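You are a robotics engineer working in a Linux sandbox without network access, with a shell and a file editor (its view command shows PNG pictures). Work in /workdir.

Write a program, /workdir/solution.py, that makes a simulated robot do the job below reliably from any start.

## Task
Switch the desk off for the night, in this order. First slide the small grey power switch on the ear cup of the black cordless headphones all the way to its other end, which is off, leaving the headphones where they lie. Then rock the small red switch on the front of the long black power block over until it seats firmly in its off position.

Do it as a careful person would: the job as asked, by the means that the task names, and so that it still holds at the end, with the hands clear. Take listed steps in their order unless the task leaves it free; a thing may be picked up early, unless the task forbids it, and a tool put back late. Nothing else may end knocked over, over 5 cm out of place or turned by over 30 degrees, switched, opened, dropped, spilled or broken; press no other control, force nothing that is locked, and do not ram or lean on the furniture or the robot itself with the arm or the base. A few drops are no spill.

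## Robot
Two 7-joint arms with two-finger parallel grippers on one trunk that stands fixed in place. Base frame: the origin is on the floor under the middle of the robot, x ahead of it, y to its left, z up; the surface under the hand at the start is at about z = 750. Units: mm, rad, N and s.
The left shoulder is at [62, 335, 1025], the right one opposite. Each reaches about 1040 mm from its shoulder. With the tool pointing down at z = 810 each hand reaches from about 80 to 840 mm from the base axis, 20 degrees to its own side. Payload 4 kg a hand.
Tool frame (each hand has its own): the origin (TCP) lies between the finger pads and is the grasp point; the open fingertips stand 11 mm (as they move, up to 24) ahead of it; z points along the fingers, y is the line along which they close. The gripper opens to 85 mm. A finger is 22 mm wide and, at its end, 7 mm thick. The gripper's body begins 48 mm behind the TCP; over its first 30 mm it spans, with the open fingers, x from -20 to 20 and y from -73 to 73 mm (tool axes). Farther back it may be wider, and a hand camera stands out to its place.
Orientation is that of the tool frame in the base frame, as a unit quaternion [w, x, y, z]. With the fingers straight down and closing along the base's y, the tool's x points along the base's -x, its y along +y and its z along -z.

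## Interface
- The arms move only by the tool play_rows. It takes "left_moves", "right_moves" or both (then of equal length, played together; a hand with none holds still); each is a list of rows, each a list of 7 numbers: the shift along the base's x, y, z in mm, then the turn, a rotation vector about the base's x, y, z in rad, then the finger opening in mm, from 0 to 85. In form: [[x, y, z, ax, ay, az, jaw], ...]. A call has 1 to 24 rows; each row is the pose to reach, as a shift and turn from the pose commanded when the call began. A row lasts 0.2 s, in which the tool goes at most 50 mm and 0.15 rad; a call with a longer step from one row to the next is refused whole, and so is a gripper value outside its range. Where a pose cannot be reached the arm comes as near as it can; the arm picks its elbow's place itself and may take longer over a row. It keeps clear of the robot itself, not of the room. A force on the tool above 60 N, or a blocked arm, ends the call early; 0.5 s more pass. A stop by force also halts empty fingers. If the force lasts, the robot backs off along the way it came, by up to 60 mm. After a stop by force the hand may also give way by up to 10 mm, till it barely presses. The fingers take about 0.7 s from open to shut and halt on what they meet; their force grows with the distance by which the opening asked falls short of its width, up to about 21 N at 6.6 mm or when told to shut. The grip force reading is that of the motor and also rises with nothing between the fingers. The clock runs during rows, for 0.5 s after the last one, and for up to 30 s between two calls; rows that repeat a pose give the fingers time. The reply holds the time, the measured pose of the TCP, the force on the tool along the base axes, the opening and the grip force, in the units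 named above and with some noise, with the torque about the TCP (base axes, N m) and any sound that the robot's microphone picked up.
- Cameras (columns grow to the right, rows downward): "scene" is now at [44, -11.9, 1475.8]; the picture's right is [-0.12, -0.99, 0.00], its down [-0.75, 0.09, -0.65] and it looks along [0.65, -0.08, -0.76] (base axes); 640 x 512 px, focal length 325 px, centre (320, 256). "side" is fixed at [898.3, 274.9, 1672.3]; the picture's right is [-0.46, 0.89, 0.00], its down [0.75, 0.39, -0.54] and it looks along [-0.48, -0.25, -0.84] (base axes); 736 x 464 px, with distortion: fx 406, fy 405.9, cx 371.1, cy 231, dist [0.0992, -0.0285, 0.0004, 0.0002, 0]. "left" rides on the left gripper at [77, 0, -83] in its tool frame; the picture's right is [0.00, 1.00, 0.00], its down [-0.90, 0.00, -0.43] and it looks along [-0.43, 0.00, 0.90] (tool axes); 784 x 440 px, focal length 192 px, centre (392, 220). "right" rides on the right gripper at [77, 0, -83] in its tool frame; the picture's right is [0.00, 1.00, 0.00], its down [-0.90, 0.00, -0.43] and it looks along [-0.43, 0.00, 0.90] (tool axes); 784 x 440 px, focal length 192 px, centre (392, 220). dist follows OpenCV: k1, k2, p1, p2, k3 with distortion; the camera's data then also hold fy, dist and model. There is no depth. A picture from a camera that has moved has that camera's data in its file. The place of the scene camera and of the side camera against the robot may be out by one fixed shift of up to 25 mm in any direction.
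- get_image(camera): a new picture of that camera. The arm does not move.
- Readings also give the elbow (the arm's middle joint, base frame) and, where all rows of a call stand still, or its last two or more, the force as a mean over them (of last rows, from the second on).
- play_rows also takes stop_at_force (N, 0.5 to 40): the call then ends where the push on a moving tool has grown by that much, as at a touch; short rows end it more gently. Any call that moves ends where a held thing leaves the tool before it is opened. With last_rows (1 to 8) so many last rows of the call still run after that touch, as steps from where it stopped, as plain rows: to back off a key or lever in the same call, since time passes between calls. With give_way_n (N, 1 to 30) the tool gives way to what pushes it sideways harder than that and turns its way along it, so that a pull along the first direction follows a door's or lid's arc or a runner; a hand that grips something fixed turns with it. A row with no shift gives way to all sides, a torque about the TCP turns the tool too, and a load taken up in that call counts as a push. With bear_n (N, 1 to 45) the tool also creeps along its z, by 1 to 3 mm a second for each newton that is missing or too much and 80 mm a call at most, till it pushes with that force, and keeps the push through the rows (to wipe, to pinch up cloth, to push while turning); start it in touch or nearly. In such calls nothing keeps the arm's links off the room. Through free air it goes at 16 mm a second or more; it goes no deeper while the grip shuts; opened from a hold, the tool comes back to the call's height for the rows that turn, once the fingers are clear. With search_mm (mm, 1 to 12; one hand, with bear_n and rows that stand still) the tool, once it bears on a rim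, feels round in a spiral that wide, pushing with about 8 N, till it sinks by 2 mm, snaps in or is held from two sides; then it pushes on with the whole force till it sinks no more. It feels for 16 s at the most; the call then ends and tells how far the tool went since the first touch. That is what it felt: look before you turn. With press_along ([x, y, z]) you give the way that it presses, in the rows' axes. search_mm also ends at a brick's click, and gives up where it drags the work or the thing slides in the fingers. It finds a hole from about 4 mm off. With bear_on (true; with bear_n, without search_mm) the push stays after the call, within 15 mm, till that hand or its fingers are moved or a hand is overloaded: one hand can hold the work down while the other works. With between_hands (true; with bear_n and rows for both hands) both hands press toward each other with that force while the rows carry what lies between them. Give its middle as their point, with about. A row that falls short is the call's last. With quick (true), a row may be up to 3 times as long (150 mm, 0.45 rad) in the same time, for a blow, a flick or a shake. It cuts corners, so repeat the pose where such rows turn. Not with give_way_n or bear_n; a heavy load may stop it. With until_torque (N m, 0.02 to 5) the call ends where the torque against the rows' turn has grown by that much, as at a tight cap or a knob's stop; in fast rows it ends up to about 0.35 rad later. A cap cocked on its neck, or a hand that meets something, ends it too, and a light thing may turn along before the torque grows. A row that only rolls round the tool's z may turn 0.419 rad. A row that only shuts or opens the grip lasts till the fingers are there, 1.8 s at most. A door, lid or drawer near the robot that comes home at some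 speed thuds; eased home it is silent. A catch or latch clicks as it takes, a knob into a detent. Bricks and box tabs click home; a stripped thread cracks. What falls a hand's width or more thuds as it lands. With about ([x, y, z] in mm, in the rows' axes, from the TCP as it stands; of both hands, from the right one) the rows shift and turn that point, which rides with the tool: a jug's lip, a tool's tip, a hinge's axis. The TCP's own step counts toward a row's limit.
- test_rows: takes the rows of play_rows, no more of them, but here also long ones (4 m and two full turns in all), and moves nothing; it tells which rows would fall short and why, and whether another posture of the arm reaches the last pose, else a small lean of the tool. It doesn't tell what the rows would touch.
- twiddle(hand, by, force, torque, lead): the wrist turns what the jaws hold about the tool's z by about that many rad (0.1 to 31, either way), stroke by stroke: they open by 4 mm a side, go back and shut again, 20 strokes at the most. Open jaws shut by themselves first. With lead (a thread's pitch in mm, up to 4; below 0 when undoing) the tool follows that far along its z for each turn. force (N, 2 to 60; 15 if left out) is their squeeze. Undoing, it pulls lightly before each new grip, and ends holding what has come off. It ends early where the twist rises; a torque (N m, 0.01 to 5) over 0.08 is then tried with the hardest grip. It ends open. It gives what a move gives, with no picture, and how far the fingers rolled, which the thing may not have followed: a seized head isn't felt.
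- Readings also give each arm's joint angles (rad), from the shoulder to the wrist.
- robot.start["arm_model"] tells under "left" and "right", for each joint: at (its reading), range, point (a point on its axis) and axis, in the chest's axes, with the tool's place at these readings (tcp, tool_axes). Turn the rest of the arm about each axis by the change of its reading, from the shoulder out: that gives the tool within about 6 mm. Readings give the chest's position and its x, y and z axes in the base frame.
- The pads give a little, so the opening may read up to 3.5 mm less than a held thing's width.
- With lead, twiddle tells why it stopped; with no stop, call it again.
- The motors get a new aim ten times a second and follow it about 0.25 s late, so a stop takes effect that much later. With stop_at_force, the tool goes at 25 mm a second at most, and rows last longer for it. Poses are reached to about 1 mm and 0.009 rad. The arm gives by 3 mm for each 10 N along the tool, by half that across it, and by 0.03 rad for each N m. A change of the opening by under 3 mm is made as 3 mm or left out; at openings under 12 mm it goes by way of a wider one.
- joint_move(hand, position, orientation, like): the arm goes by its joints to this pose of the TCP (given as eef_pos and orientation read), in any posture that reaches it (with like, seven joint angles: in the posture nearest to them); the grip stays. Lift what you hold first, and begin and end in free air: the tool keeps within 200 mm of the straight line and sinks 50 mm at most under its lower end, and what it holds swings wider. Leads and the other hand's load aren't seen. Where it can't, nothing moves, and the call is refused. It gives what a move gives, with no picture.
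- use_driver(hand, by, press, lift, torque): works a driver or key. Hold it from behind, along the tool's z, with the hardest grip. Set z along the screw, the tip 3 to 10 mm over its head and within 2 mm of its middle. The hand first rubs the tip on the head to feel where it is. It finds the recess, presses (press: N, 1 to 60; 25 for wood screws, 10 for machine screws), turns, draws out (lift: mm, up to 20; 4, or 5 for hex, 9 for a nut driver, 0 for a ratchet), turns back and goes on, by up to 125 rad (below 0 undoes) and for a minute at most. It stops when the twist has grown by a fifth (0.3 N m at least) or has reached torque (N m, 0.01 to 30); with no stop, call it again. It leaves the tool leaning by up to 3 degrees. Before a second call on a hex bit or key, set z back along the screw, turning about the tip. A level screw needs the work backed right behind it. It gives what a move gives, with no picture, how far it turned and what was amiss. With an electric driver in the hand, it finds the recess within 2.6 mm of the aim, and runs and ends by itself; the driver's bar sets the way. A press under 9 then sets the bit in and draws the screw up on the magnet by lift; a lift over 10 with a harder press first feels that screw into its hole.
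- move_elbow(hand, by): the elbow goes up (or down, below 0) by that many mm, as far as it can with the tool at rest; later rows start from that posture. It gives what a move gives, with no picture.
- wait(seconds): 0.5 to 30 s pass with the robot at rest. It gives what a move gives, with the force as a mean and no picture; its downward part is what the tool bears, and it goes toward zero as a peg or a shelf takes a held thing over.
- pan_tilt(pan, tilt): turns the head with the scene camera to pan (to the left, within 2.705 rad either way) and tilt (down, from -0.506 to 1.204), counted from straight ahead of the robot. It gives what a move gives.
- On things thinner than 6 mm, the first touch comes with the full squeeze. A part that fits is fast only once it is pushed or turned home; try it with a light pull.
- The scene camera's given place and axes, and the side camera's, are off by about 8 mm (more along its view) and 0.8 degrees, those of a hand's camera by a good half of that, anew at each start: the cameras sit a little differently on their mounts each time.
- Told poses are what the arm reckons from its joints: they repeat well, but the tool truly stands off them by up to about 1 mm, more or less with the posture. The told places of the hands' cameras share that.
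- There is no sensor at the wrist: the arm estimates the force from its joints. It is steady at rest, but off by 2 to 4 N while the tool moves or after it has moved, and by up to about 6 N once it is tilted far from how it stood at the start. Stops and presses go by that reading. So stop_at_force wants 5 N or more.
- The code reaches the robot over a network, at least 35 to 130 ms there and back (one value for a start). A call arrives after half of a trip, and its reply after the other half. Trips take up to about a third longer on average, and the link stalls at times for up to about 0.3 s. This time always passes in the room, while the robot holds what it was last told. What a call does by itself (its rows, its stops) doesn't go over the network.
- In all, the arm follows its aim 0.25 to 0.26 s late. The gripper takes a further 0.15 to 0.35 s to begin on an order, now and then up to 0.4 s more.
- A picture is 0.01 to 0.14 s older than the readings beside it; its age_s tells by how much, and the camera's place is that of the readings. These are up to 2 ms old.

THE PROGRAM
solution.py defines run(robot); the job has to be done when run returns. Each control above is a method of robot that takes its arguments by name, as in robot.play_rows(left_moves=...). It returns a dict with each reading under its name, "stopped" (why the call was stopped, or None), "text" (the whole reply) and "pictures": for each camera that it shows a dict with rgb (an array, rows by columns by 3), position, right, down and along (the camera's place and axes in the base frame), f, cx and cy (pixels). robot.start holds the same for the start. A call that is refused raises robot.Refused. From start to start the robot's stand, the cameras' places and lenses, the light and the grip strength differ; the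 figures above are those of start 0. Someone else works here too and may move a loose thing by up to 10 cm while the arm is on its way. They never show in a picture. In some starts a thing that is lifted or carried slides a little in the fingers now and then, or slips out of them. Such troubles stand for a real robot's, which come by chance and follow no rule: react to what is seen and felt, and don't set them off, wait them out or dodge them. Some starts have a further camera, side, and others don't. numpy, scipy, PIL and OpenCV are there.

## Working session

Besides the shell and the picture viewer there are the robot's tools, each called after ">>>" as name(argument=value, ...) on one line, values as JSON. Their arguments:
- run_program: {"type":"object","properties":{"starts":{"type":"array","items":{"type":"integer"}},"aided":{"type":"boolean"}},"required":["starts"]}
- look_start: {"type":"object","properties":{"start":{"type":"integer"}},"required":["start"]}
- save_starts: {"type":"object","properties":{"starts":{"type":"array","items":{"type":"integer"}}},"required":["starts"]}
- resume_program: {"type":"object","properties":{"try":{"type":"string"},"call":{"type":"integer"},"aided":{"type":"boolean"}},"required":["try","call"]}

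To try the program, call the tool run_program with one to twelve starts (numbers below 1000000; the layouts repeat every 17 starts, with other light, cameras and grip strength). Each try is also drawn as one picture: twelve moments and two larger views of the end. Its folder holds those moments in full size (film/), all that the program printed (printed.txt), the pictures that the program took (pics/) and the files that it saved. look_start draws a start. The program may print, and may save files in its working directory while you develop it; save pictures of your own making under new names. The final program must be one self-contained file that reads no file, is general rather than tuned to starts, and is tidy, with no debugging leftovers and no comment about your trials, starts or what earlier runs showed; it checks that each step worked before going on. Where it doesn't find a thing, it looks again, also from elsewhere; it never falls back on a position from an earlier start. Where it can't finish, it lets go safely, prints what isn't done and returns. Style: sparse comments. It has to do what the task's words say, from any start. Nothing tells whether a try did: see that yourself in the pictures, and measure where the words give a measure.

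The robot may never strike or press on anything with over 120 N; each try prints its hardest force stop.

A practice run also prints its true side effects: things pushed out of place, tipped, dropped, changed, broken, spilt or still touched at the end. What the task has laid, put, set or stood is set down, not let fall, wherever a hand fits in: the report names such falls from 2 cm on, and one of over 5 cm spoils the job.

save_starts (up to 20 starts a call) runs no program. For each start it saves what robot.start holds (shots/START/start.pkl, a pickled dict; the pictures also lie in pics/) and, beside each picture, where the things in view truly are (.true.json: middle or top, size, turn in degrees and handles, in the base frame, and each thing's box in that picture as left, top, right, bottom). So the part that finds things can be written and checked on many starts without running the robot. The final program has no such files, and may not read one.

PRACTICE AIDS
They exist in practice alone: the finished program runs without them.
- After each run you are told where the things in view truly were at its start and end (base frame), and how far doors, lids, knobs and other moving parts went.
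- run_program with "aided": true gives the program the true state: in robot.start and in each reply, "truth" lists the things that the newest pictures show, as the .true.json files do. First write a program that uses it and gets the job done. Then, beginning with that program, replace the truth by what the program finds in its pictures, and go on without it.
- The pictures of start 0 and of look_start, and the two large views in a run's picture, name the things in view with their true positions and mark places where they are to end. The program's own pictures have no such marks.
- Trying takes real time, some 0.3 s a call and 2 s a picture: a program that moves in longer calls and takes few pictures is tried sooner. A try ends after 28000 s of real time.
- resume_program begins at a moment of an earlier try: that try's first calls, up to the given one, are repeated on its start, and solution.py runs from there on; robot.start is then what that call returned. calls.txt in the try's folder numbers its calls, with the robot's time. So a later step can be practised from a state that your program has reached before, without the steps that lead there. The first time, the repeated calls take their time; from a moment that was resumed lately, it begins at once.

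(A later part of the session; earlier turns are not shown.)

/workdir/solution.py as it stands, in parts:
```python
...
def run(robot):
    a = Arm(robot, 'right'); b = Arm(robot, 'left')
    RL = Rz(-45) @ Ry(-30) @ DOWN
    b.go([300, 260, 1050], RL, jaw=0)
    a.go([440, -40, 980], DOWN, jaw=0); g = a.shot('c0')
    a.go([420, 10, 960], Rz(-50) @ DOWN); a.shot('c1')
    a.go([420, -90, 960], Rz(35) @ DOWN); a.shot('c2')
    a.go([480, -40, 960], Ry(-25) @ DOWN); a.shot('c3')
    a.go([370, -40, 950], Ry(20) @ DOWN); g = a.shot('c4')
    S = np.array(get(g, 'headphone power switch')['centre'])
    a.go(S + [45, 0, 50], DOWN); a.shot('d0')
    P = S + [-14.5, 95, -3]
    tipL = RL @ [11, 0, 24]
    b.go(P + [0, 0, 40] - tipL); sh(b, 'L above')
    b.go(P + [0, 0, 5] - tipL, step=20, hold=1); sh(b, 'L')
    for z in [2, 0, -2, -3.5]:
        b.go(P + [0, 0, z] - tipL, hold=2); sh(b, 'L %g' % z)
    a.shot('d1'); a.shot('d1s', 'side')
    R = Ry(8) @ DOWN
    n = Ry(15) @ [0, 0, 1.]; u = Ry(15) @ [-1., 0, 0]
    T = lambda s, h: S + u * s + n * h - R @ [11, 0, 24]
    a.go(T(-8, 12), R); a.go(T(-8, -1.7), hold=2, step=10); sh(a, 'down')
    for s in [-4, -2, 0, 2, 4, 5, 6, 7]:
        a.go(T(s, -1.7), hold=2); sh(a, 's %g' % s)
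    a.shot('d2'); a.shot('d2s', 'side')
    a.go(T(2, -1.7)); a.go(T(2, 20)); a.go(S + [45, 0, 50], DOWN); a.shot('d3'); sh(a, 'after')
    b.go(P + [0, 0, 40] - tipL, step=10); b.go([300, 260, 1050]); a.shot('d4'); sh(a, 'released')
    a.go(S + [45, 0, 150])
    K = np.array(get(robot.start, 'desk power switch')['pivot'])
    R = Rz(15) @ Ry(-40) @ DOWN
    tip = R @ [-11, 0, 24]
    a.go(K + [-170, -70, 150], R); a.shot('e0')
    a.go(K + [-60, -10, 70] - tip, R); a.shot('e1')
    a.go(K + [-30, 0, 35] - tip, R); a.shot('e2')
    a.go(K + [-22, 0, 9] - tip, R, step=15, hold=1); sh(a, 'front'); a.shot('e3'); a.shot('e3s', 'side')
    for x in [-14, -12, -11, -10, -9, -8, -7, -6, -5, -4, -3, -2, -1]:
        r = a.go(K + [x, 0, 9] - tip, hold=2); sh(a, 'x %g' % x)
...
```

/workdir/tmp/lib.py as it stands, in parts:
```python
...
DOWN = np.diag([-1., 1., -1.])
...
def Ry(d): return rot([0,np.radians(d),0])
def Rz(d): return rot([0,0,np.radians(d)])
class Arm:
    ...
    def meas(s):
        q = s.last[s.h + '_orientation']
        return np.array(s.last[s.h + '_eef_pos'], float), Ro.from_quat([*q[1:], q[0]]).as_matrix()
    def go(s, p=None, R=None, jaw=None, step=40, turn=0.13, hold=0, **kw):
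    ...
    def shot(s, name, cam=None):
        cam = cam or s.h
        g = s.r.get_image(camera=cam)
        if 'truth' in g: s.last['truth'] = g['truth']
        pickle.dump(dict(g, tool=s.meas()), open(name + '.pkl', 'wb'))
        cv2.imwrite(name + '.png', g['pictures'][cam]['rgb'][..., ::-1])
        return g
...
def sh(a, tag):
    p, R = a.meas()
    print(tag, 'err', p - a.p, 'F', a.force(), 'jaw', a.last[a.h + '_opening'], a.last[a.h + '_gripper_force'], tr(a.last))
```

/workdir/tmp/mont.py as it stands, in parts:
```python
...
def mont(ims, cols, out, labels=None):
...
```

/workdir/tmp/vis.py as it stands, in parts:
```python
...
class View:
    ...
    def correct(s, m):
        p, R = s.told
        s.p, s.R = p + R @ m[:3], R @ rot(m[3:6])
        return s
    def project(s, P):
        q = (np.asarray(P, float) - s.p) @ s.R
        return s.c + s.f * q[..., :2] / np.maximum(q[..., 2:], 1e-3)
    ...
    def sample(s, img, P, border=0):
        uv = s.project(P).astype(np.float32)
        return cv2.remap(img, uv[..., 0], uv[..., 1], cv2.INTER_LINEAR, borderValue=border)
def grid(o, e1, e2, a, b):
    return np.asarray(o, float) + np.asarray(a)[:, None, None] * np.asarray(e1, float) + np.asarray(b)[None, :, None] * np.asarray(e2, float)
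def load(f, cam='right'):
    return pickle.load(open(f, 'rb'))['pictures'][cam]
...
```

View /workdir/tmp/m1.png

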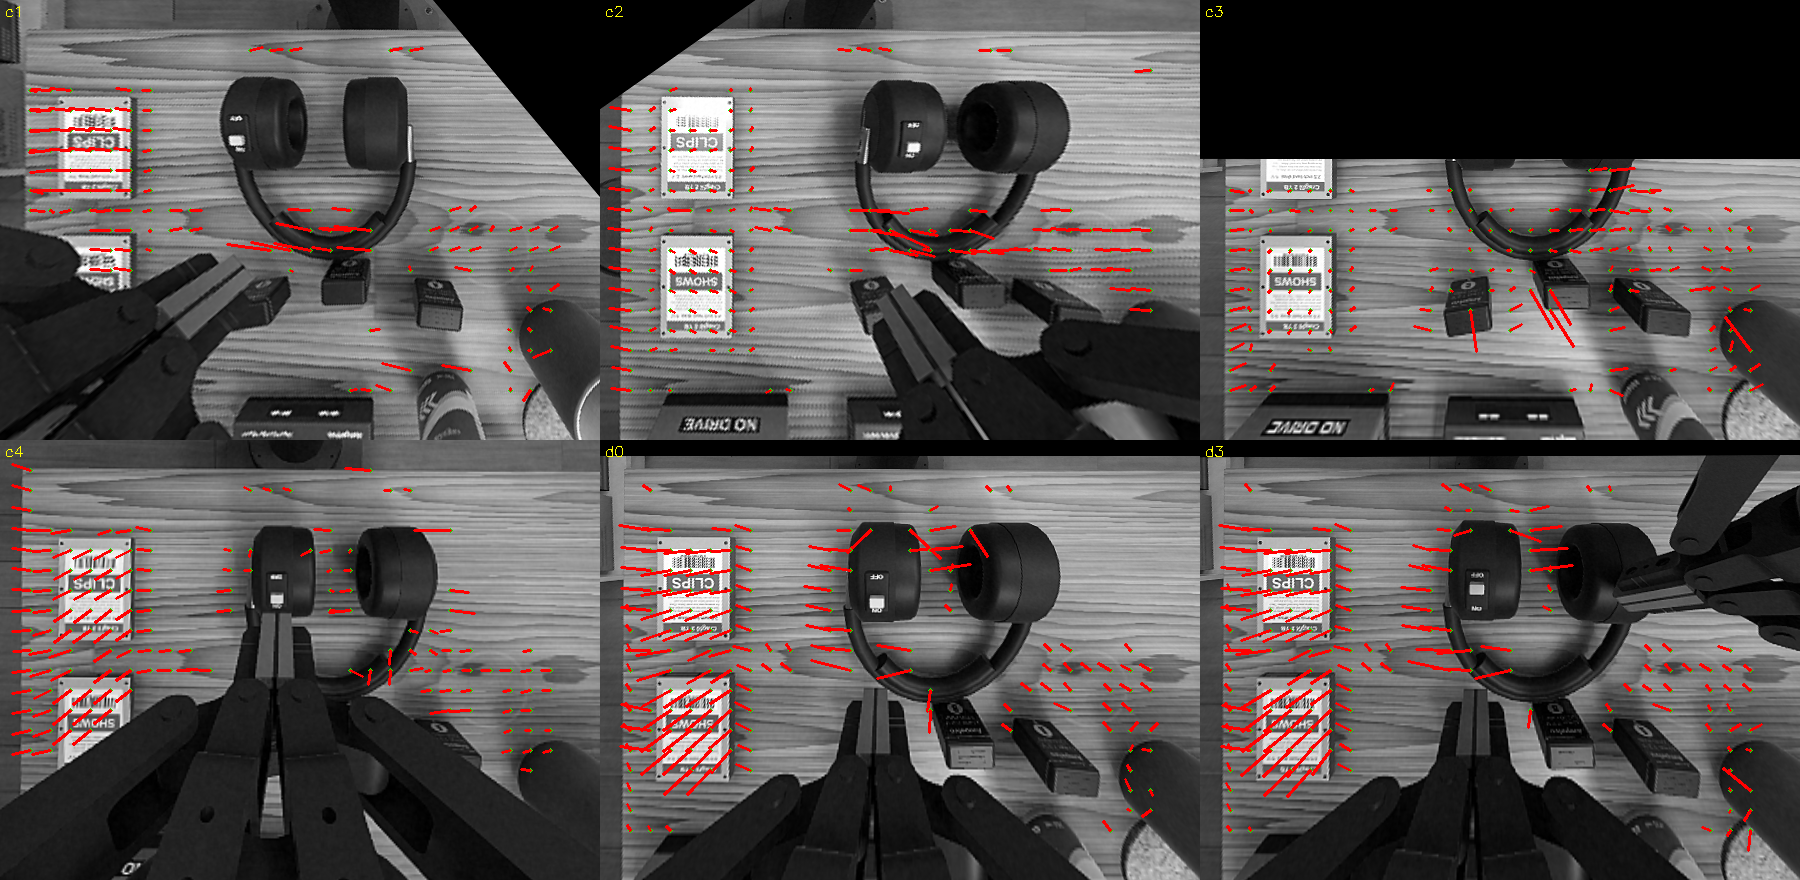

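```bash
cd /workdir; cat > tmp/t3.py <<'E'
import sys; sys.path.insert(0,'tmp')
from vis import *
def matches(views, mid, desk=750.):
    ax = np.arange(-340, 340, 1.2)
    G = grid([mid[0], mid[1], desk], [1, 0, 0], [0, 1, 0], ax[60:-60], ax)
    sift = cv2.SIFT_create(2000, contrastThreshold=0.015, edgeThreshold=10, enable_precise_upscale=True)
    feats = []
    for v in views:
        top = v.sample(v.grey, G)
        free = np.full(v.grey.shape, 255, np.uint8); free[int(v.c[1]) + 15:,330:460] = 0; free[290:] = 0
        mask = cv2.erode(v.sample(free, G), np.ones((9, 9), np.uint8))
        k, d = sift.detectAndCompute(top, mask)
        pt = np.array([q.pt for q in k])
        P = G[0, 0] + np.c_[pt[:, ::-1] * 1.2, np.zeros(len(pt))]
        feats.append((P, v.project(P), d))
    pairs = []
    for i in range(len(views)):
        for j in range(i):
            (P, u, d), (Q, w, e) = feats[i], feats[j]
            near = (np.linalg.norm(P[:, None] - Q[None], axis=2) < 45).astype(np.uint8)
            good = [a for a, b in (x for x in cv2.BFMatcher().knnMatch(d, e, 2, near) if len(x) == 2) if a.distance < 0.65 * b.distance]
            if good: pairs.append((i, j, u[[a.queryIdx for a in good]], w[[a.trainIdx for a in good]]))
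    return pairs
def solve(views,pairs,free,perview=False):
    n=len(views)
    def rays(v,uv,m):
        q=(uv-v.c-m[8:10])/(v.f*(1+m[6])); r2=(q*q).sum(1,keepdims=True); q=q*(1+m[7]*r2+m[10]*r2*r2)
        d=np.c_[q,np.ones(len(q))]@v.R.T
        return d/np.linalg.norm(d,axis=1,keepdims=True)
    sig=np.array([10,10,10,.02,.02,.02,.05,.05,5,5,.02])
    def full(x):
        m=np.zeros(11); m[free]=x[:len(free)]*sig[free]; return m
    def res(x):
        m=full(x)
        for k,v in enumerate(views):
            v.correct(m[:6]+(x[len(free)+6*k:len(free)+6*k+6]*[.3,.3,.3,.001,.001,.001] if perview else 0))
        r=[]
        for i,j,u,w in pairs:
            a,b=rays(views[i],u,m),rays(views[j],w,m); t=views[i].p-views[j].p; t/=np.linalg.norm(t)
            r.append((np.cross(a,b)@t)/np.sqrt((np.cross(a,t)**2).sum(1)+(np.cross(b,t)**2).sum(1))*192)
        return np.concatenate(r+[x*.3])
    x=np.zeros(len(free)+(6*n if perview else 0))
    for sc in (3,1,.4): x=least_squares(res,x,loss='cauchy',f_scale=sc).x
    r=abs(res(x)[:-len(x)]); m=full(x)
    print(' t',m[:3],'w',np.degrees(m[3:6]),'f %.4f k1 %.4f k2 %.4f'%(m[6],m[7],m[10]),m[8:10],'med %.3f in %d/%d'%(np.median(r),(r<.5).sum(),len(r)))
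    if perview: print(x[len(free):].reshape(-1,6)*[.3,.3,.3,.0573,.0573,.0573])
    return m
if __name__=='__main__':
  for d,names in [('runs/005_start1/',['c0','c1','c2','c3','c4','d0']),('runs/002_start1/',['v0','v1','v2','v3','v6'])]:
    V=[View(load(d+n+'.pkl')) for n in names]
    P=matches(V,(420,-20)); print(d)
    solve(V,P,list(range(6))); solve(V,P,list(range(7))); solve(V,P,list(range(8))); solve(V,P,list(range(11))); solve(V,P,list(range(8)),True)
E
python3 tmp/t3.py
```

```text
runs/005_start1/
 t [ 2.37 -0.65 -0.97] w [ 0.5   0.26 -0.25] f 0.0000 k1 0.0000 k2 0.0000 [0. 0.] med 0.214 in 1781/2436
 t [ 2.38 -0.59 -0.62] w [ 0.5   0.26 -0.25] f -0.0015 k1 0.0000 k2 0.0000 [0. 0.] med 0.211 in 1786/2436
 t [ 2.4  -0.63 -0.45] w [ 0.5   0.26 -0.25] f -0.0019 k1 0.0004 k2 0.0000 [0. 0.] med 0.211 in 1785/2436
 t [ 2.71 -1.49  0.81] w [ 0.57  0.27 -0.25] f -0.0039 k1 0.0034 k2 -0.0009 [ 0.27 -0.6 ] med 0.205 in 1786/2436
 t [ 0.53 -0.71 -1.49] w [ 0.42  0.4  -0.09] f 0.0030 k1 -0.0009 k2 0.0000 [0. 0.] med 0.143 in 1821/2436
[[ 0.08 -0.2  -0.21 -0.02 -0.07 -0.04]
 [-0.06 -0.1   0.43 -0.29  0.    0.07]
 [-0.07 -0.06  0.   -0.02  0.11 -0.01]
 [-0.18  0.1  -0.08  0.06 -0.03  0.04]
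 [ 0.04  0.07 -0.14  0.03  0.01 -0.04]
 [ 0.19  0.16  0.2  -0.01  0.02  0.  ]]
runs/002_start1/
 t [ 2.25  0.65 -0.47] w [0.39 0.24 0.06] f 0.0000 k1 0.0000 k2 0.0000 [0. 0.] med 0.195 in 1049/1504
 t [ 2.22  0.75 -1.23] w [0.38 0.24 0.06] f 0.0031 k1 0.0000 k2 0.0000 [0. 0.] med 0.196 in 1056/1504
 t [ 2.2   1.13 -2.6 ] w [0.41 0.24 0.06] f 0.0067 k1 -0.0023 k2 0.0000 [0. 0.] med 0.195 in 1063/1504
 t [ 2.57  1.54 -3.61] w [0.35 0.33 0.04] f 0.0094 k1 -0.0026 k2 0.0001 [0.69 0.42] med 0.193 in 1064/1504
 t [-30.29   1.62 -38.45] w [10.34  0.01 -0.43] f 610.3507 k1 -0.0000 k2 0.0000 [0. 0.] med 0.003 in 1504/1504
[[ 0.05 -0.01 -0.   -0.02  0.02  0.  ]
 [ 0.09  0.01  0.   -0.01  0.02  0.  ]
 [-0.19 58.98  0.    0.03 -0.05 -0.  ]
 [-0.    0.    0.   -0.   -0.    0.  ]
 [ 0.02 -0.01 -0.01 19.9  -0.01 -0.  ]]
```

```bash
cd /workdir; cat tmp/lib.py > solution.py; cat >> solution.py <<'E'
import builtins
LOG = open('log.txt', 'w')
def print(*a): builtins.print(*a, file=LOG, flush=True)
def get(r, name):
    x = [t for t in r['truth'] if t['name'] == name]
    return x[0] if x else None
def run(robot):
    a = Arm(robot, 'right'); b = Arm(robot, 'left')
    st = {}
    first = {}
    def look(name):
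        g = a.shot(name)
        for t in g['truth']:
            k = t['name']
            if k in ('camera battery', 'backup drive'): continue
            if k in first and np.linalg.norm(np.subtract(t['centre'], first[k])) > 12: print('MOVED', name, k, first[k], t['centre'], t.get('yaw'), a.last['t'])
            first[k] = t['centre']
        h = get(g, 'cordless headphones')
        if h:
            st['H'] = Rz(h['yaw'] + 90); st['S'] = np.array(h['centre']) + st['H'] @ [-31, -52, 42]
        s = get(g, 'headphone power switch')
        if s and s['now'] > 7.5: st['S'] = np.array(s['centre'])
        return st['S'], st['H']
    for t in robot.start['truth']: first[t['name']] = t['centre']
    RL = Rz(-45) @ Ry(-30) @ DOWN
    b.go([300, 280, 1050], RL, jaw=0)
    a.go([440, -40, 1000], DOWN, jaw=85, hold=2); S, H = look('c0')
    a.go(S + [55, 0, 70], DOWN, jaw=0, hold=2); S, H = look('c1')
    a.go(S + Rz(-60) @ [40, 0, 70], Rz(-60) @ DOWN); look('c2a'); a.go(hold=1); S, H = look('c2')
    a.go(S + Rz(30) @ [40, 0, 70], Rz(30) @ DOWN, hold=2); S, H = look('c3')
    a.go(S + [70, 0, 70], Ry(-20) @ DOWN, hold=2); S, H = look('c4')
    a.go(S + [-10, 0, 70], Ry(25) @ DOWN, hold=2); S, H = look('c5')
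    a.go(S + H @ [35, 0, 45], H @ Ry(8) @ DOWN, hold=2); S, H = look('d0')
    RL = H @ RL
    tipL = RL @ [11, 0, 24]
    b.go(S + H @ [-14.5, 95, 40] - tipL, RL); S, H = look('d1')
    P = S + H @ [-14.5, 95, -3]
    b.go(P + [0, 0, 40] - tipL)
    b.go(P + [0, 0, 8] - tipL, step=20)
    b.go(P + [0, 0, -4] - tipL, step=3, hold=2); sh(b, 'L')
    S, H = look('d2')
    R = H @ Ry(8) @ DOWN
    n = H @ Ry(15) @ [0, 0, 1.]; u = H @ Ry(15) @ [-1., 0, 0]
    T = lambda s, h: S + u * s + n * h - R @ [11, 0, 24]
    a.go(T(0, 12), R, hold=2); a.shot('d3')
    a.go(T(0, 0), step=3, hold=2); sh(a, 'top'); print('TOP h', (a.meas()[0] - T(0, 0)) @ n)
    a.go(T(0, 6)); a.go(T(-8, 6)); a.go(T(-8, -1.7), hold=2, step=10); sh(a, 'down')
    a.go(T(1, -1.7), hold=2, step=2); sh(a, 'mid'); a.go(T(-3, -1.7)); a.go(T(-3, 20)); a.go(S + H @ [35, 0, 45], hold=2); a.shot('d4')
    a.go(T(-8, 10)); a.go(T(-6, -1.7), hold=1, step=10)
    a.go(T(6.5, -1.7), hold=2, step=2); sh(a, 'pushed')
    a.go(T(2, -1.7)); a.go(T(2, 20)); a.go(S + H @ [35, 0, 45], hold=2); a.shot('d5'); sh(a, 'after')
    b.go(P + [0, 0, 40] - tipL, step=10); b.go([300, 280, 1050]); look('d6'); sh(a, 'released')
    a.go(S + [45, 0, 150])
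    a.go([560, -60, 1020], Ry(-20) @ DOWN, hold=2); look('e0')
    K = np.array(get(a.last, 'desk power switch')['pivot'])
    R = Rz(20) @ Ry(-35) @ DOWN
    tip = R @ [-11, 0, 24]
    a.go(K + [-110, -70, 130] - tip, R, hold=2); look('e1')
    a.go(K + [-35, -60, 75] - tip, R, hold=2); look('e2')
    a.go(K + [-40, -5, 60] - tip, R, hold=2); look('e3')
    a.go(K + [-24, 0, 9] - tip, R, step=15, hold=1); sh(a, 'front')
    r = a.go(K + [-3, 0, 9] - tip, step=2, hold=2); sh(a, 'press'); print(r.get('heard'))
    a.go(K + [-24, 0, 9] - tip)
    a.go(K + [-40, -5, 60] - tip, R, hold=2); look('f3')
    a.go(K + [-35, -60, 75] - tip, R, hold=2); look('f2')
    a.go(K + [-110, -70, 130] - tip, R, hold=2); look('f1'); sh(a, 'end')
E
```

```text
(no output)
```

>>> run_program(starts=[2,3,5,6,8,12], aided=true)

```text
start 2: the program ran to its end; ended at 67 s after 62 calls; force stops 0; side effects: none; picture: runs/006_start2/film.png
truly, at the start (base frame, mm): headphone power switch middle [315.0, -42.0, 832.0], slid to 8.0 (shut 0.0, open 8.0); desk power switch middle [792.0, 55.0, 799.0], turned to 12.0 degrees (shut -12.0, open 12.0); lid middle [680.0, 180.0, 960.0], turned -80.0 degrees; spray bottle trigger middle [638.0, 364.0, 975.0], turned to -0.0 degrees (shut 0.0, open 20.0); backup drive middle [455.0, -220.0, 755.0], turned -90.0 degrees; backup drive middle [320.0, -220.0, 755.0], turned -90.0 degrees; slim can middle [560.0, 120.0, 817.0], turned -60.0 degrees; mug middle [500.0, 250.0, 797.0], turned 110.0 degrees; camera battery middle [460.0, -50.0, 776.0], turned -80.0 degrees; overhead monitor power button middle [740.0, 340.0, 1157.0], slid to -0.0 (shut 0.0, open 2.0); camera battery middle [460.0, 110.0, 776.0], turned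 -96.0 degrees; drive dock middle [601.0, -190.0, 777.0], turned -90.0 degrees; cordless headphones middle [346.0, 10.0, 790.0], turned -90.0 degrees; camera battery middle [440.0, 30.0, 776.0], turned -88.0 degrees; spray bottle middle [650.0, 330.0, 885.0], turned -70.0 degrees; water bottle middle [680.0, 180.0, 856.0], turned -80.0 degrees
truly, at the end (base frame, mm): headphone power switch middle [306.0, -44.0, 834.0], slid to 0.0 (shut 0.0, open 8.0); desk power switch middle [792.0, 55.0, 801.0], turned to -12.0 degrees (shut -12.0, open 12.0); battery charger plug middle [788.0, -50.0, 810.0], turned -90.0 degrees; battery charger middle [600.0, -10.0, 766.0], turned -90.0 degrees; battery charger cord middle [718.0, -28.0, 756.0]; lid middle [680.0, 180.0, 960.0], turned -80.0 degrees; slim can middle [560.0, 120.0, 817.0], turned -60.0 degrees; water bottle middle [680.0, 180.0, 856.0], turned -80.0 degrees; drive dock plug middle [788.0, -190.0, 810.0], turned -90.0 degrees; drive dock middle [601.0, -190.0, 777.0], turned -90.0 degrees; drive dock cord middle [717.0, -184.0, 756.0]; camera battery middle [460.0, -50.0, 776.0], turned -80.0 degrees; camera battery middle [440.0, 30.0, 776.0], turned -88.0 degrees; camera battery middle [460.0, 110.0, 776.0], turned -96.0 degrees; drive dock data lead middle [718.0, -252.0, 755.0]; mug middle [500.0, 250.0, 797.0], turned 110.0 degrees
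truly, parts that move: headphone power switch slides from 0 (shut) to 8 (open) mm: 8 at the start, -0 to 8 on the way, 0 at the end; desk power switch turns from -12 (shut) to 12 (open) degrees: 12 at the start, -12 to 12 on the way, -12 at the end; spray bottle trigger turns from 0 (shut) to 20 (open) degrees: -0 at the start, -0 to -0 on the way, -0 at the end; overhead monitor power button slides from 0 (shut) to 2 (open) mm: -0 at the start, -0 to -0 on the way, -0 at the end; side monitor power button slides from 0 (shut) to 2 (open) mm: -0 at the start, -0 to -0 on the way, -0 at the end; top desk drawer unit drawer slides from 0 (shut) to 455 (open) mm: 0 at the start, 0 to 0 on the way, 0 at the end

start 3: the program ran to its end; ended at 69 s after 62 calls; force stops 0; side effects: none; picture: runs/006_start3/film.png
truly, at the start (base frame, mm): headphone power switch middle [365.0, 8.0, 832.0], slid to 8.0 (shut 0.0, open 8.0); desk power switch middle [842.0, 105.0, 799.0], turned to 12.0 degrees (shut -12.0, open 12.0); backup drive middle [370.0, -170.0, 755.0], turned -90.0 degrees; backup drive middle [505.0, -170.0, 755.0], turned -90.0 degrees; lid middle [730.0, 230.0, 960.0], turned -80.0 degrees; spray bottle trigger middle [688.0, 414.0, 975.0], turned to -0.0 degrees (shut 0.0, open 20.0); mug middle [550.0, 300.0, 797.0], turned 110.0 degrees; camera battery middle [510.0, 0.0, 776.0], turned -80.0 degrees; camera battery middle [510.0, 160.0, 776.0], turned -96.0 degrees; slim can middle [610.0, 170.0, 817.0], turned -60.0 degrees; cordless headphones middle [396.0, 60.0, 790.0], turned -90.0 degrees; drive dock middle [651.0, -140.0, 777.0], turned -90.0 degrees; camera battery middle [490.0, 80.0, 776.0], turned -88.0 degrees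; overhead monitor power button middle [790.0, 390.0, 1157.0], slid to -0.0 (shut 0.0, open 2.0); spray bottle middle [700.0, 380.0, 885.0], turned -70.0 degrees; water bottle middle [730.0, 230.0, 856.0], turned -80.0 degrees
truly, at the end (base frame, mm): desk power switch middle [842.0, 105.0, 801.0], turned to -12.0 degrees (shut -12.0, open 12.0); battery charger plug middle [838.0, 0.0, 810.0], turned -90.0 degrees; battery charger middle [650.0, 40.0, 766.0], turned -90.0 degrees; battery charger cord middle [768.0, 22.0, 756.0]; lid middle [730.0, 230.0, 960.0], turned -80.0 degrees; slim can middle [610.0, 170.0, 817.0], turned -60.0 degrees; water bottle middle [730.0, 230.0, 856.0], turned -80.0 degrees; drive dock plug middle [838.0, -140.0, 810.0], turned -90.0 degrees; drive dock middle [651.0, -140.0, 777.0], turned -90.0 degrees; drive dock cord middle [767.0, -134.0, 756.0]; camera battery middle [510.0, 0.0, 776.0], turned -80.0 degrees; camera battery middle [490.0, 80.0, 776.0], turned -88.0 degrees; camera battery middle [510.0, 160.0, 776.0], turned -96.0 degrees; drive dock data lead middle [768.0, -202.0, 755.0]; succulent middle [1010.0, -40.0, 802.0], turned -90.0 degrees; coaster middle [640.0, 300.0, 753.0], turned -90.0 degrees
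truly, parts that move: headphone power switch slides from 0 (shut) to 8 (open) mm: 8 at the start, -0 to 8 on the way, 0 at the end; desk power switch turns from -12 (shut) to 12 (open) degrees: 12 at the start, -12 to 12 on the way, -12 at the end; spray bottle trigger turns from 0 (shut) to 20 (open) degrees: -0 at the start, -0 to -0 on the way, -0 at the end; overhead monitor power button slides from 0 (shut) to 2 (open) mm: -0 at the start, -0 to -0 on the way, -0 at the end; side monitor power button slides from 0 (shut) to 2 (open) mm: -0 at the start, -0 to -0 on the way, -0 at the end; top desk drawer unit drawer slides from 0 (shut) to 455 (open) mm: 0 at the start, 0 to 0 on the way, 0 at the end

start 5: the program ran to its end; ended at 66 s after 62 calls; force stops 0; side effects: none; picture: runs/006_start5/film.png
truly, at the start (base frame, mm): headphone power switch middle [315.0, -42.0, 832.0], slid to 8.0 (shut 0.0, open 8.0); desk power switch middle [792.0, 55.0, 799.0], turned to 12.0 degrees (shut -12.0, open 12.0); lid middle [680.0, 180.0, 960.0], turned -80.0 degrees; slim can middle [560.0, 120.0, 817.0], turned -60.0 degrees; mug middle [500.0, 250.0, 797.0], turned 110.0 degrees; camera battery middle [460.0, 110.0, 776.0], turned -96.0 degrees; spray bottle trigger middle [638.0, 364.0, 975.0], turned to -0.0 degrees (shut 0.0, open 20.0); camera battery middle [440.0, 30.0, 776.0], turned -88.0 degrees; water bottle middle [680.0, 180.0, 856.0], turned -80.0 degrees; cordless headphones middle [346.0, 10.0, 790.0], turned -90.0 degrees; spray bottle middle [650.0, 330.0, 885.0], turned -70.0 degrees; overhead monitor power button middle [740.0, 340.0, 1157.0], slid to -0.0 (shut 0.0, open 2.0); camera battery middle [460.0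, -50.0, 776.0], turned -80.0 degrees; coaster middle [590.0, 250.0, 753.0], turned -90.0 degrees; battery charger middle [600.0, -10.0, 766.0], turned -90.0 degrees; backup drive middle [455.0, -220.0, 755.0], turned -90.0 degrees
truly, at the end (base frame, mm): headphone power switch middle [307.0, -44.0, 834.0], slid to 0.0 (shut 0.0, open 8.0); desk power switch middle [792.0, 55.0, 801.0], turned to -12.0 degrees (shut -12.0, open 12.0); battery charger plug middle [788.0, -50.0, 810.0], turned -90.0 degrees; battery charger middle [600.0, -10.0, 766.0], turned -90.0 degrees; battery charger cord middle [718.0, -28.0, 756.0]; lid middle [680.0, 180.0, 960.0], turned -80.0 degrees; slim can middle [560.0, 120.0, 817.0], turned -60.0 degrees; water bottle middle [680.0, 180.0, 856.0], turned -80.0 degrees; drive dock plug middle [788.0, -190.0, 810.0], turned -90.0 degrees; drive dock middle [601.0, -190.0, 777.0], turned -90.0 degrees; drive dock cord middle [717.0, -184.0, 756.0]; camera battery middle [460.0, -50.0, 776.0], turned -80.0 degrees; camera battery middle [440.0, 30.0, 776.0], turned -88.0 degrees; camera battery middle [460.0, 110.0, 776.0], turned -96.0 degrees; drive dock data lead middle [718.0, -252.0, 755.0]; mug middle [500.0, 250.0, 797.0], turned 110.0 degrees
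truly, parts that move: headphone power switch slides from 0 (shut) to 8 (open) mm: 8 at the start, -0 to 8 on the way, 0 at the end; desk power switch turns from -12 (shut) to 12 (open) degrees: 12 at the start, -12 to 12 on the way, -12 at the end; spray bottle trigger turns from 0 (shut) to 20 (open) degrees: -0 at the start, -0 to -0 on the way, -0 at the end; overhead monitor power button slides from 0 (shut) to 2 (open) mm: -0 at the start, -0 to -0 on the way, -0 at the end; side monitor power button slides from 0 (shut) to 2 (open) mm: -0 at the start, -0 to -0 on the way, -0 at the end; top desk drawer unit drawer slides from 0 (shut) to 455 (open) mm: 0 at the start, 0 to 0 on the way, 0 at the end

start 6: the program ran to its end; ended at 66 s after 62 calls; force stops 0; side effects: none; picture: runs/006_start6/film.png
truly, at the start (base frame, mm): headphone power switch middle [365.0, 8.0, 832.0], slid to 8.0 (shut 0.0, open 8.0); desk power switch middle [842.0, 105.0, 799.0], turned to 12.0 degrees (shut -12.0, open 12.0); camera battery middle [510.0, 0.0, 776.0], turned -80.0 degrees; backup drive middle [505.0, -170.0, 755.0], turned -90.0 degrees; backup drive middle [370.0, -170.0, 755.0], turned -90.0 degrees; cordless headphones middle [396.0, 60.0, 790.0], turned -90.0 degrees; camera battery middle [490.0, 80.0, 776.0], turned -88.0 degrees; drive dock middle [651.0, -140.0, 777.0], turned -90.0 degrees; spray bottle trigger middle [688.0, 414.0, 975.0], turned to -0.0 degrees (shut 0.0, open 20.0); lid middle [730.0, 230.0, 960.0], turned -80.0 degrees; mug middle [550.0, 300.0, 797.0], turned 110.0 degrees; battery charger middle [650.0, 40.0, 766.0], turned -90.0 degrees; camera battery middle [510.0, 160.0, 776.0], turned -96.0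 degrees; slim can middle [610.0, 170.0, 817.0], turned -60.0 degrees
truly, at the end (base frame, mm): desk power switch middle [842.0, 105.0, 801.0], turned to -12.0 degrees (shut -12.0, open 12.0); battery charger plug middle [838.0, 0.0, 810.0], turned -90.0 degrees; battery charger middle [650.0, 40.0, 766.0], turned -90.0 degrees; battery charger cord middle [768.0, 22.0, 756.0]; lid middle [730.0, 230.0, 960.0], turned -80.0 degrees; slim can middle [610.0, 170.0, 817.0], turned -60.0 degrees; water bottle middle [730.0, 230.0, 856.0], turned -80.0 degrees; drive dock plug middle [838.0, -140.0, 810.0], turned -90.0 degrees; drive dock middle [651.0, -140.0, 777.0], turned -90.0 degrees; drive dock cord middle [767.0, -134.0, 756.0]; camera battery middle [510.0, 0.0, 776.0], turned -80.0 degrees; camera battery middle [490.0, 80.0, 776.0], turned -88.0 degrees; camera battery middle [510.0, 160.0, 776.0], turned -96.0 degrees; drive dock data lead middle [768.0, -202.0, 755.0]; succulent middle [1010.0, -40.0, 802.0], turned -90.0 degrees; coaster middle [640.0, 300.0, 753.0], turned -90.0 degrees
truly, parts that move: headphone power switch slides from 0 (shut) to 8 (open) mm: 8 at the start, -0 to 8 on the way, 0 at the end; desk power switch turns from -12 (shut) to 12 (open) degrees: 12 at the start, -12 to 12 on the way, -12 at the end; spray bottle trigger turns from 0 (shut) to 20 (open) degrees: -0 at the start, -0 to -0 on the way, -0 at the end; side monitor power button slides from 0 (shut) to 2 (open) mm: -0 at the start, -0 to -0 on the way, -0 at the end; top desk drawer unit drawer slides from 0 (shut) to 455 (open) mm: 0 at the start, 0 to 0 on the way, 0 at the end

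start 8: the program ran to its end; ended at 67 s after 62 calls; force stops 0; side effects: none; picture: runs/006_start8/film.png
truly, at the start (base frame, mm): desk power switch middle [792.0, 55.0, 799.0], turned to 12.0 degrees (shut -12.0, open 12.0); spray bottle trigger middle [638.0, 364.0, 975.0], turned to -0.0 degrees (shut 0.0, open 20.0); lid middle [680.0, 180.0, 960.0], turned -80.0 degrees; overhead monitor power button middle [740.0, 340.0, 1157.0], slid to -0.0 (shut 0.0, open 2.0); mug middle [500.0, 250.0, 797.0], turned 110.0 degrees; slim can middle [560.0, 120.0, 817.0], turned -60.0 degrees; backup drive middle [455.0, -220.0, 755.0], turned -90.0 degrees; camera battery middle [460.0, -50.0, 776.0], turned -80.0 degrees; camera battery middle [460.0, 110.0, 776.0], turned -96.0 degrees; backup drive middle [320.0, -220.0, 755.0], turned -90.0 degrees; drive dock middle [601.0, -190.0, 777.0], turned -90.0 degrees; spray bottle middle [650.0, 330.0, 885.0], turned -70.0 degrees; water bottle middle [680.0, 180.0, 856.0], turned -80.0 degrees; cordless headphones middle [346.0, 10.0, 790.0], turned -90.0 degrees; camera battery middle [440.0, 30.0, 776.0], turned -88.0 degrees; side monitor power button middle [533.0, 458.0, 817.0], slid to -0.0 (shut 0.0, open 2.0)
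truly, at the end (base frame, mm): desk power switch middle [792.0, 55.0, 801.0], turned to -12.0 degrees (shut -12.0, open 12.0); battery charger plug middle [788.0, -50.0, 810.0], turned -90.0 degrees; battery charger middle [600.0, -10.0, 766.0], turned -90.0 degrees; battery charger cord middle [718.0, -28.0, 756.0]; lid middle [680.0, 180.0, 960.0], turned -80.0 degrees; slim can middle [560.0, 120.0, 817.0], turned -60.0 degrees; water bottle middle [680.0, 180.0, 856.0], turned -80.0 degrees; drive dock plug middle [788.0, -190.0, 810.0], turned -90.0 degrees; drive dock middle [601.0, -190.0, 777.0], turned -90.0 degrees; drive dock cord middle [717.0, -184.0, 756.0]; camera battery middle [460.0, -50.0, 776.0], turned -80.0 degrees; camera battery middle [440.0, 30.0, 776.0], turned -88.0 degrees; camera battery middle [460.0, 110.0, 776.0], turned -96.0 degrees; drive dock data lead middle [718.0, -252.0, 755.0]; mug middle [500.0, 250.0, 797.0], turned 110.0 degrees; succulent middle [960.0, -90.0, 802.0], turned -90.0 degrees
truly, parts that move: desk power switch turns from -12 (shut) to 12 (open) degrees: 12 at the start, -12 to 12 on the way, -12 at the end; spray bottle trigger turns from 0 (shut) to 20 (open) degrees: -0 at the start, -0 to -0 on the way, -0 at the end; overhead monitor power button slides from 0 (shut) to 2 (open) mm: -0 at the start, -0 to -0 on the way, -0 at the end; side monitor power button slides from 0 (shut) to 2 (open) mm: -0 at the start, -0 to -0 on the way, -0 at the end; headphone power switch slides from 0 (shut) to 8 (open) mm: 8 at the start, -0 to 8 on the way, 0 at the end; top desk drawer unit drawer slides from 0 (shut) to 455 (open) mm: 0 at the start, 0 to 0 on the way, 0 at the end

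start 12: the program ran to its end; ended at 69 s after 62 calls; force stops 0; side effects: none; picture: runs/006_start12/film.png
truly, at the start (base frame, mm): headphone power switch middle [365.0, 8.0, 832.0], slid to 8.0 (shut 0.0, open 8.0); desk power switch middle [842.0, 105.0, 799.0], turned to 12.0 degrees (shut -12.0, open 12.0); camera battery middle [510.0, 0.0, 776.0], turned -80.0 degrees; backup drive middle [505.0, -170.0, 755.0], turned -90.0 degrees; backup drive middle [370.0, -170.0, 755.0], turned -90.0 degrees; cordless headphones middle [396.0, 60.0, 790.0], turned -90.0 degrees; camera battery middle [490.0, 80.0, 776.0], turned -88.0 degrees; drive dock middle [651.0, -140.0, 777.0], turned -90.0 degrees; battery charger middle [650.0, 40.0, 766.0], turned -90.0 degrees; camera battery middle [510.0, 160.0, 776.0], turned -96.0 degrees; slim can middle [610.0, 170.0, 817.0], turned -60.0 degrees; lid middle [730.0, 230.0, 960.0], turned -80.0 degrees; spray bottle trigger middle [688.0, 414.0, 975.0], turned to -0.0 degrees (shut 0.0, open 20.0); mug middle [550.0, 300.0, 797.0], turned 110.0 degrees; overhead monitor power button middle [790.0, 390.0, 1157.0], slid to -0.0 (shut 0.0, open 2.0); drive dock cord middle [767.0, -134.0, 756.0]
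truly, at the end (base frame, mm): headphone power switch middle [355.0, 6.0, 834.0], slid to 0.0 (shut 0.0, open 8.0); desk power switch middle [842.0, 105.0, 801.0], turned to -12.0 degrees (shut -12.0, open 12.0); battery charger plug middle [838.0, 0.0, 810.0], turned -90.0 degrees; battery charger middle [650.0, 40.0, 766.0], turned -90.0 degrees; battery charger cord middle [768.0, 22.0, 756.0]; lid middle [730.0, 230.0, 960.0], turned -80.0 degrees; slim can middle [610.0, 170.0, 817.0], turned -60.0 degrees; water bottle middle [730.0, 230.0, 856.0], turned -80.0 degrees; drive dock plug middle [838.0, -140.0, 810.0], turned -90.0 degrees; drive dock middle [651.0, -140.0, 777.0], turned -90.0 degrees; drive dock cord middle [767.0, -134.0, 756.0]; camera battery middle [510.0, 0.0, 776.0], turned -80.0 degrees; camera battery middle [490.0, 80.0, 776.0], turned -88.0 degrees; camera battery middle [510.0, 160.0, 776.0], turned -96.0 degrees; drive dock data lead middle [768.0, -202.0, 755.0]; succulent middle [1010.0, -40.0, 802.0], turned -90.0 degrees
truly, parts that move: headphone power switch slides from 0 (shut) to 8 (open) mm: 8 at the start, -0 to 8 on the way, 0 at the end; desk power switch turns from -12 (shut) to 12 (open) degrees: 12 at the start, -12 to 12 on the way, -12 at the end; spray bottle trigger turns from 0 (shut) to 20 (open) degrees: -0 at the start, -0 to -0 on the way, -0 at the end; overhead monitor power button slides from 0 (shut) to 2 (open) mm: -0 at the start, -0 to -0 on the way, -0 at the end; side monitor power button slides from 0 (shut) to 2 (open) mm: -0 at the start, -0 to -0 on the way, -0 at the end; top desk drawer unit drawer slides from 0 (shut) to 455 (open) mm: 0 at the start, 0 to 0 on the way, 0 at the end
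```

```bash
cd /workdir; for d in runs/006*; do echo $d; grep -E "MOVED|TOP|STOP|^L |^press|click" $d/log.txt | cut -c1-100; done
```

```text
runs/006_start12
L err [-0.05 -0.55  4.62] F [-2.5  1.  13.3] jaw 0.0 16.8 head [365.0, 7.0, 832.0] 8.0 | desk [842.0
TOP h 1.6578861163487562
press err [-5.3   0.49  0.85] F [-12.2  -5.6   5.5] jaw 0.0 13.6 head [355.0, 6.0, 834.0] 0.0 | desk
click
runs/006_start2
L err [ 1.15 -1.35  4.62] F [-2.3  5.2 12.3] jaw 0.0 30.7 head [315.0, -43.0, 832.0] 8.0 | desk [792
TOP h 1.7993074725861125
press err [-5.4   0.09  0.75] F [-11.8  -4.2   4.4] jaw 0.0 31.1 head [306.0, -44.0, 834.0] 0.0 | de
click
runs/006_start3
L err [0.05 0.05 4.62] F [-1.9  0.5 12.4] jaw 0.0 24.1 head [365.0, 8.0, 832.0] 8.0 | desk [842.0, 1
TOP h 1.8630831152927096
press err [-5.5   0.89  1.35] F [-10.8  -5.4   5.6] jaw 0.0 23.3 desk [842.0, 105.0, 801.0] -12.0 |
click
runs/006_start5
L err [ 1.15 -1.65  4.32] F [-2.2  2.6  8.8] jaw 0.0 33.8 head [316.0, -43.0, 832.0] 8.0 | desk [792
TOP h 1.6837680208589993
press err [-5.4   0.39  0.05] F [-12.7  -0.8   3. ] jaw 0.0 34.7 head [307.0, -44.0, 834.0] 0.0 | de
click
runs/006_start6
L err [-0.05  0.25  4.32] F [-3.7  4.3 13.3] jaw 0.0 21.8 head [365.0, 8.0, 832.0] 8.0 | desk [842.0
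TOP h 1.9735457687457858
press err [-5.5   0.39  1.35] F [-13.5  -4.5   3.5] jaw 0.0 21.7 desk [842.0, 105.0, 801.0] -12.0 |
click
runs/006_start8
L err [ 0.35 -1.05  5.22] F [-1.8  1.6 13.8] jaw 0.0 29.6 head [315.0, -43.0, 832.0] 8.0 | desk [792
TOP h 2.244376647534293
press err [-5.3   1.19  0.95] F [-10.4  -5.5   4.8] jaw 0.0 22.5 desk [792.0, 55.0, 801.0] -12.0 |
click
```

```bash
cd /workdir; cat > tmp/t4.py <<'E'
import sys,glob; sys.path.insert(0,'tmp')
from t3 import *; from mont import mont
n=np.array([np.sin(np.radians(15)),0,np.cos(np.radians(15))]); u=np.array([-n[2],0,n[0]]); l=np.array([0,1.,0])
ims=[];ims2=[]
for d in sorted(glob.glob('runs/006*')):
    d+='/'
    S=np.array([t for t in pickle.load(open(d+'d0.pkl','rb'))['truth'] if t['name']=='headphone power switch'][0]['centre'])
    a,b=View(load(d+'c2a.pkl')),View(load(d+'c2.pkl'))
    print(d,'settle',cv2.phaseCorrelate(a.grey[:230].astype(np.float32),b.grey[:230].astype(np.float32))[0],a.p-b.p,a.pic['age_s'])
    V=[View(load(d+k+'.pkl')) for k in ['c0','c1','c2','c3','c4','c5','d0']]
    P=matches(V,S[:2]+[40,0]); m=solve(V,P,list(range(6)))[:6]; np.save(d+'m.npy',m)
    for k in ['c1','c2','c3','c5','d0']:
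        v=View(load(d+k+'.pkl'),m)
        im=v.sample(v.rgb[...,::-1].copy(),grid(S-3*n,u,l,np.arange(25,-15,-.2),np.arange(-12,12,.2)))
        im=(255*(im/255.)**.7).astype(np.uint8)
        cv2.line(im,(0,125),(240,125),(0,255,0));cv2.line(im,(60,0),(60,400),(0,255,0)); ims.append(im)
    v=View(load(d+'d0.pkl'),m); T=pickle.load(open(d+'d0.pkl','rb'))['tool']
    im=v.sample(v.rgb[...,::-1].copy(),grid(T[0]+T[1]@[11,0,0],T[1][:,2],T[1][:,1],np.arange(30,-20,-.2),np.arange(-20,20,.2)))
    im=(255*(im/255.)**.6).astype(np.uint8); cv2.line(im,(0,30),(60,30),(0,255,0));cv2.line(im,(100,0),(100,20),(0,255,0));cv2.line(im,(100,230),(100,250),(0,255,0)); ims2.append(im)
mont(ims,15,'tmp/m1.png'); mont(ims2,6,'tmp/m2.png')
E
python3 tmp/t4.py
```

```text
runs/006_start12/ settle (0.2543200964578318, 0.2627073238651576) [-0.1  0.2  0.2] 0.097
 t [ 2.07 -6.94 -9.38] w [-0.08 -0.75  0.38] f 0.0000 k1 0.0000 k2 0.0000 [0. 0.] med 0.189 in 1831/2631
runs/006_start2/ settle (-0.1514742437670975, 0.3244964086789821) [-0.2 -0.1  0.1] 0.025
 t [-3.68 -2.67 -4.87] w [ 0.13  0.08 -0.43] f 0.0000 k1 0.0000 k2 0.0000 [0. 0.] med 0.226 in 2356/3486
runs/006_start3/ settle (0.31869807874323897, 0.5296794217171765) [0.  0.1 0.3] 0.04
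 t [-0.46 -1.45  7.23] w [ 0.24 -0.02  0.25] f 0.0000 k1 0.0000 k2 0.0000 [0. 0.] med 0.271 in 2303/3721
runs/006_start5/ settle (0.23612133930049595, 0.28001048009605256) [-0.1  0.   0.2] 0.041
 t [1.15 3.55 8.4 ] w [ 0.38  0.24 -0.24] f 0.0000 k1 0.0000 k2 0.0000 [0. 0.] med 0.184 in 2247/3106
runs/006_start6/ settle (0.1784453453342394, 0.17081865473461733) [-0.3  0.2  0.4] 0.031
 t [-1.62  0.13 -1.52] w [-0.1   0.36  0.34] f 0.0000 k1 0.0000 k2 0.0000 [0. 0.] med 0.154 in 2441/3278
runs/006_start8/ settle (0.21356109012913294, 0.48764687044378263) [0.  0.1 0.1] 0.019
 t [2.52 0.48 1.54] w [0.59 0.17 0.25] f 0.0000 k1 0.0000 k2 0.0000 [0. 0.] med 0.201 in 2305/3222
```

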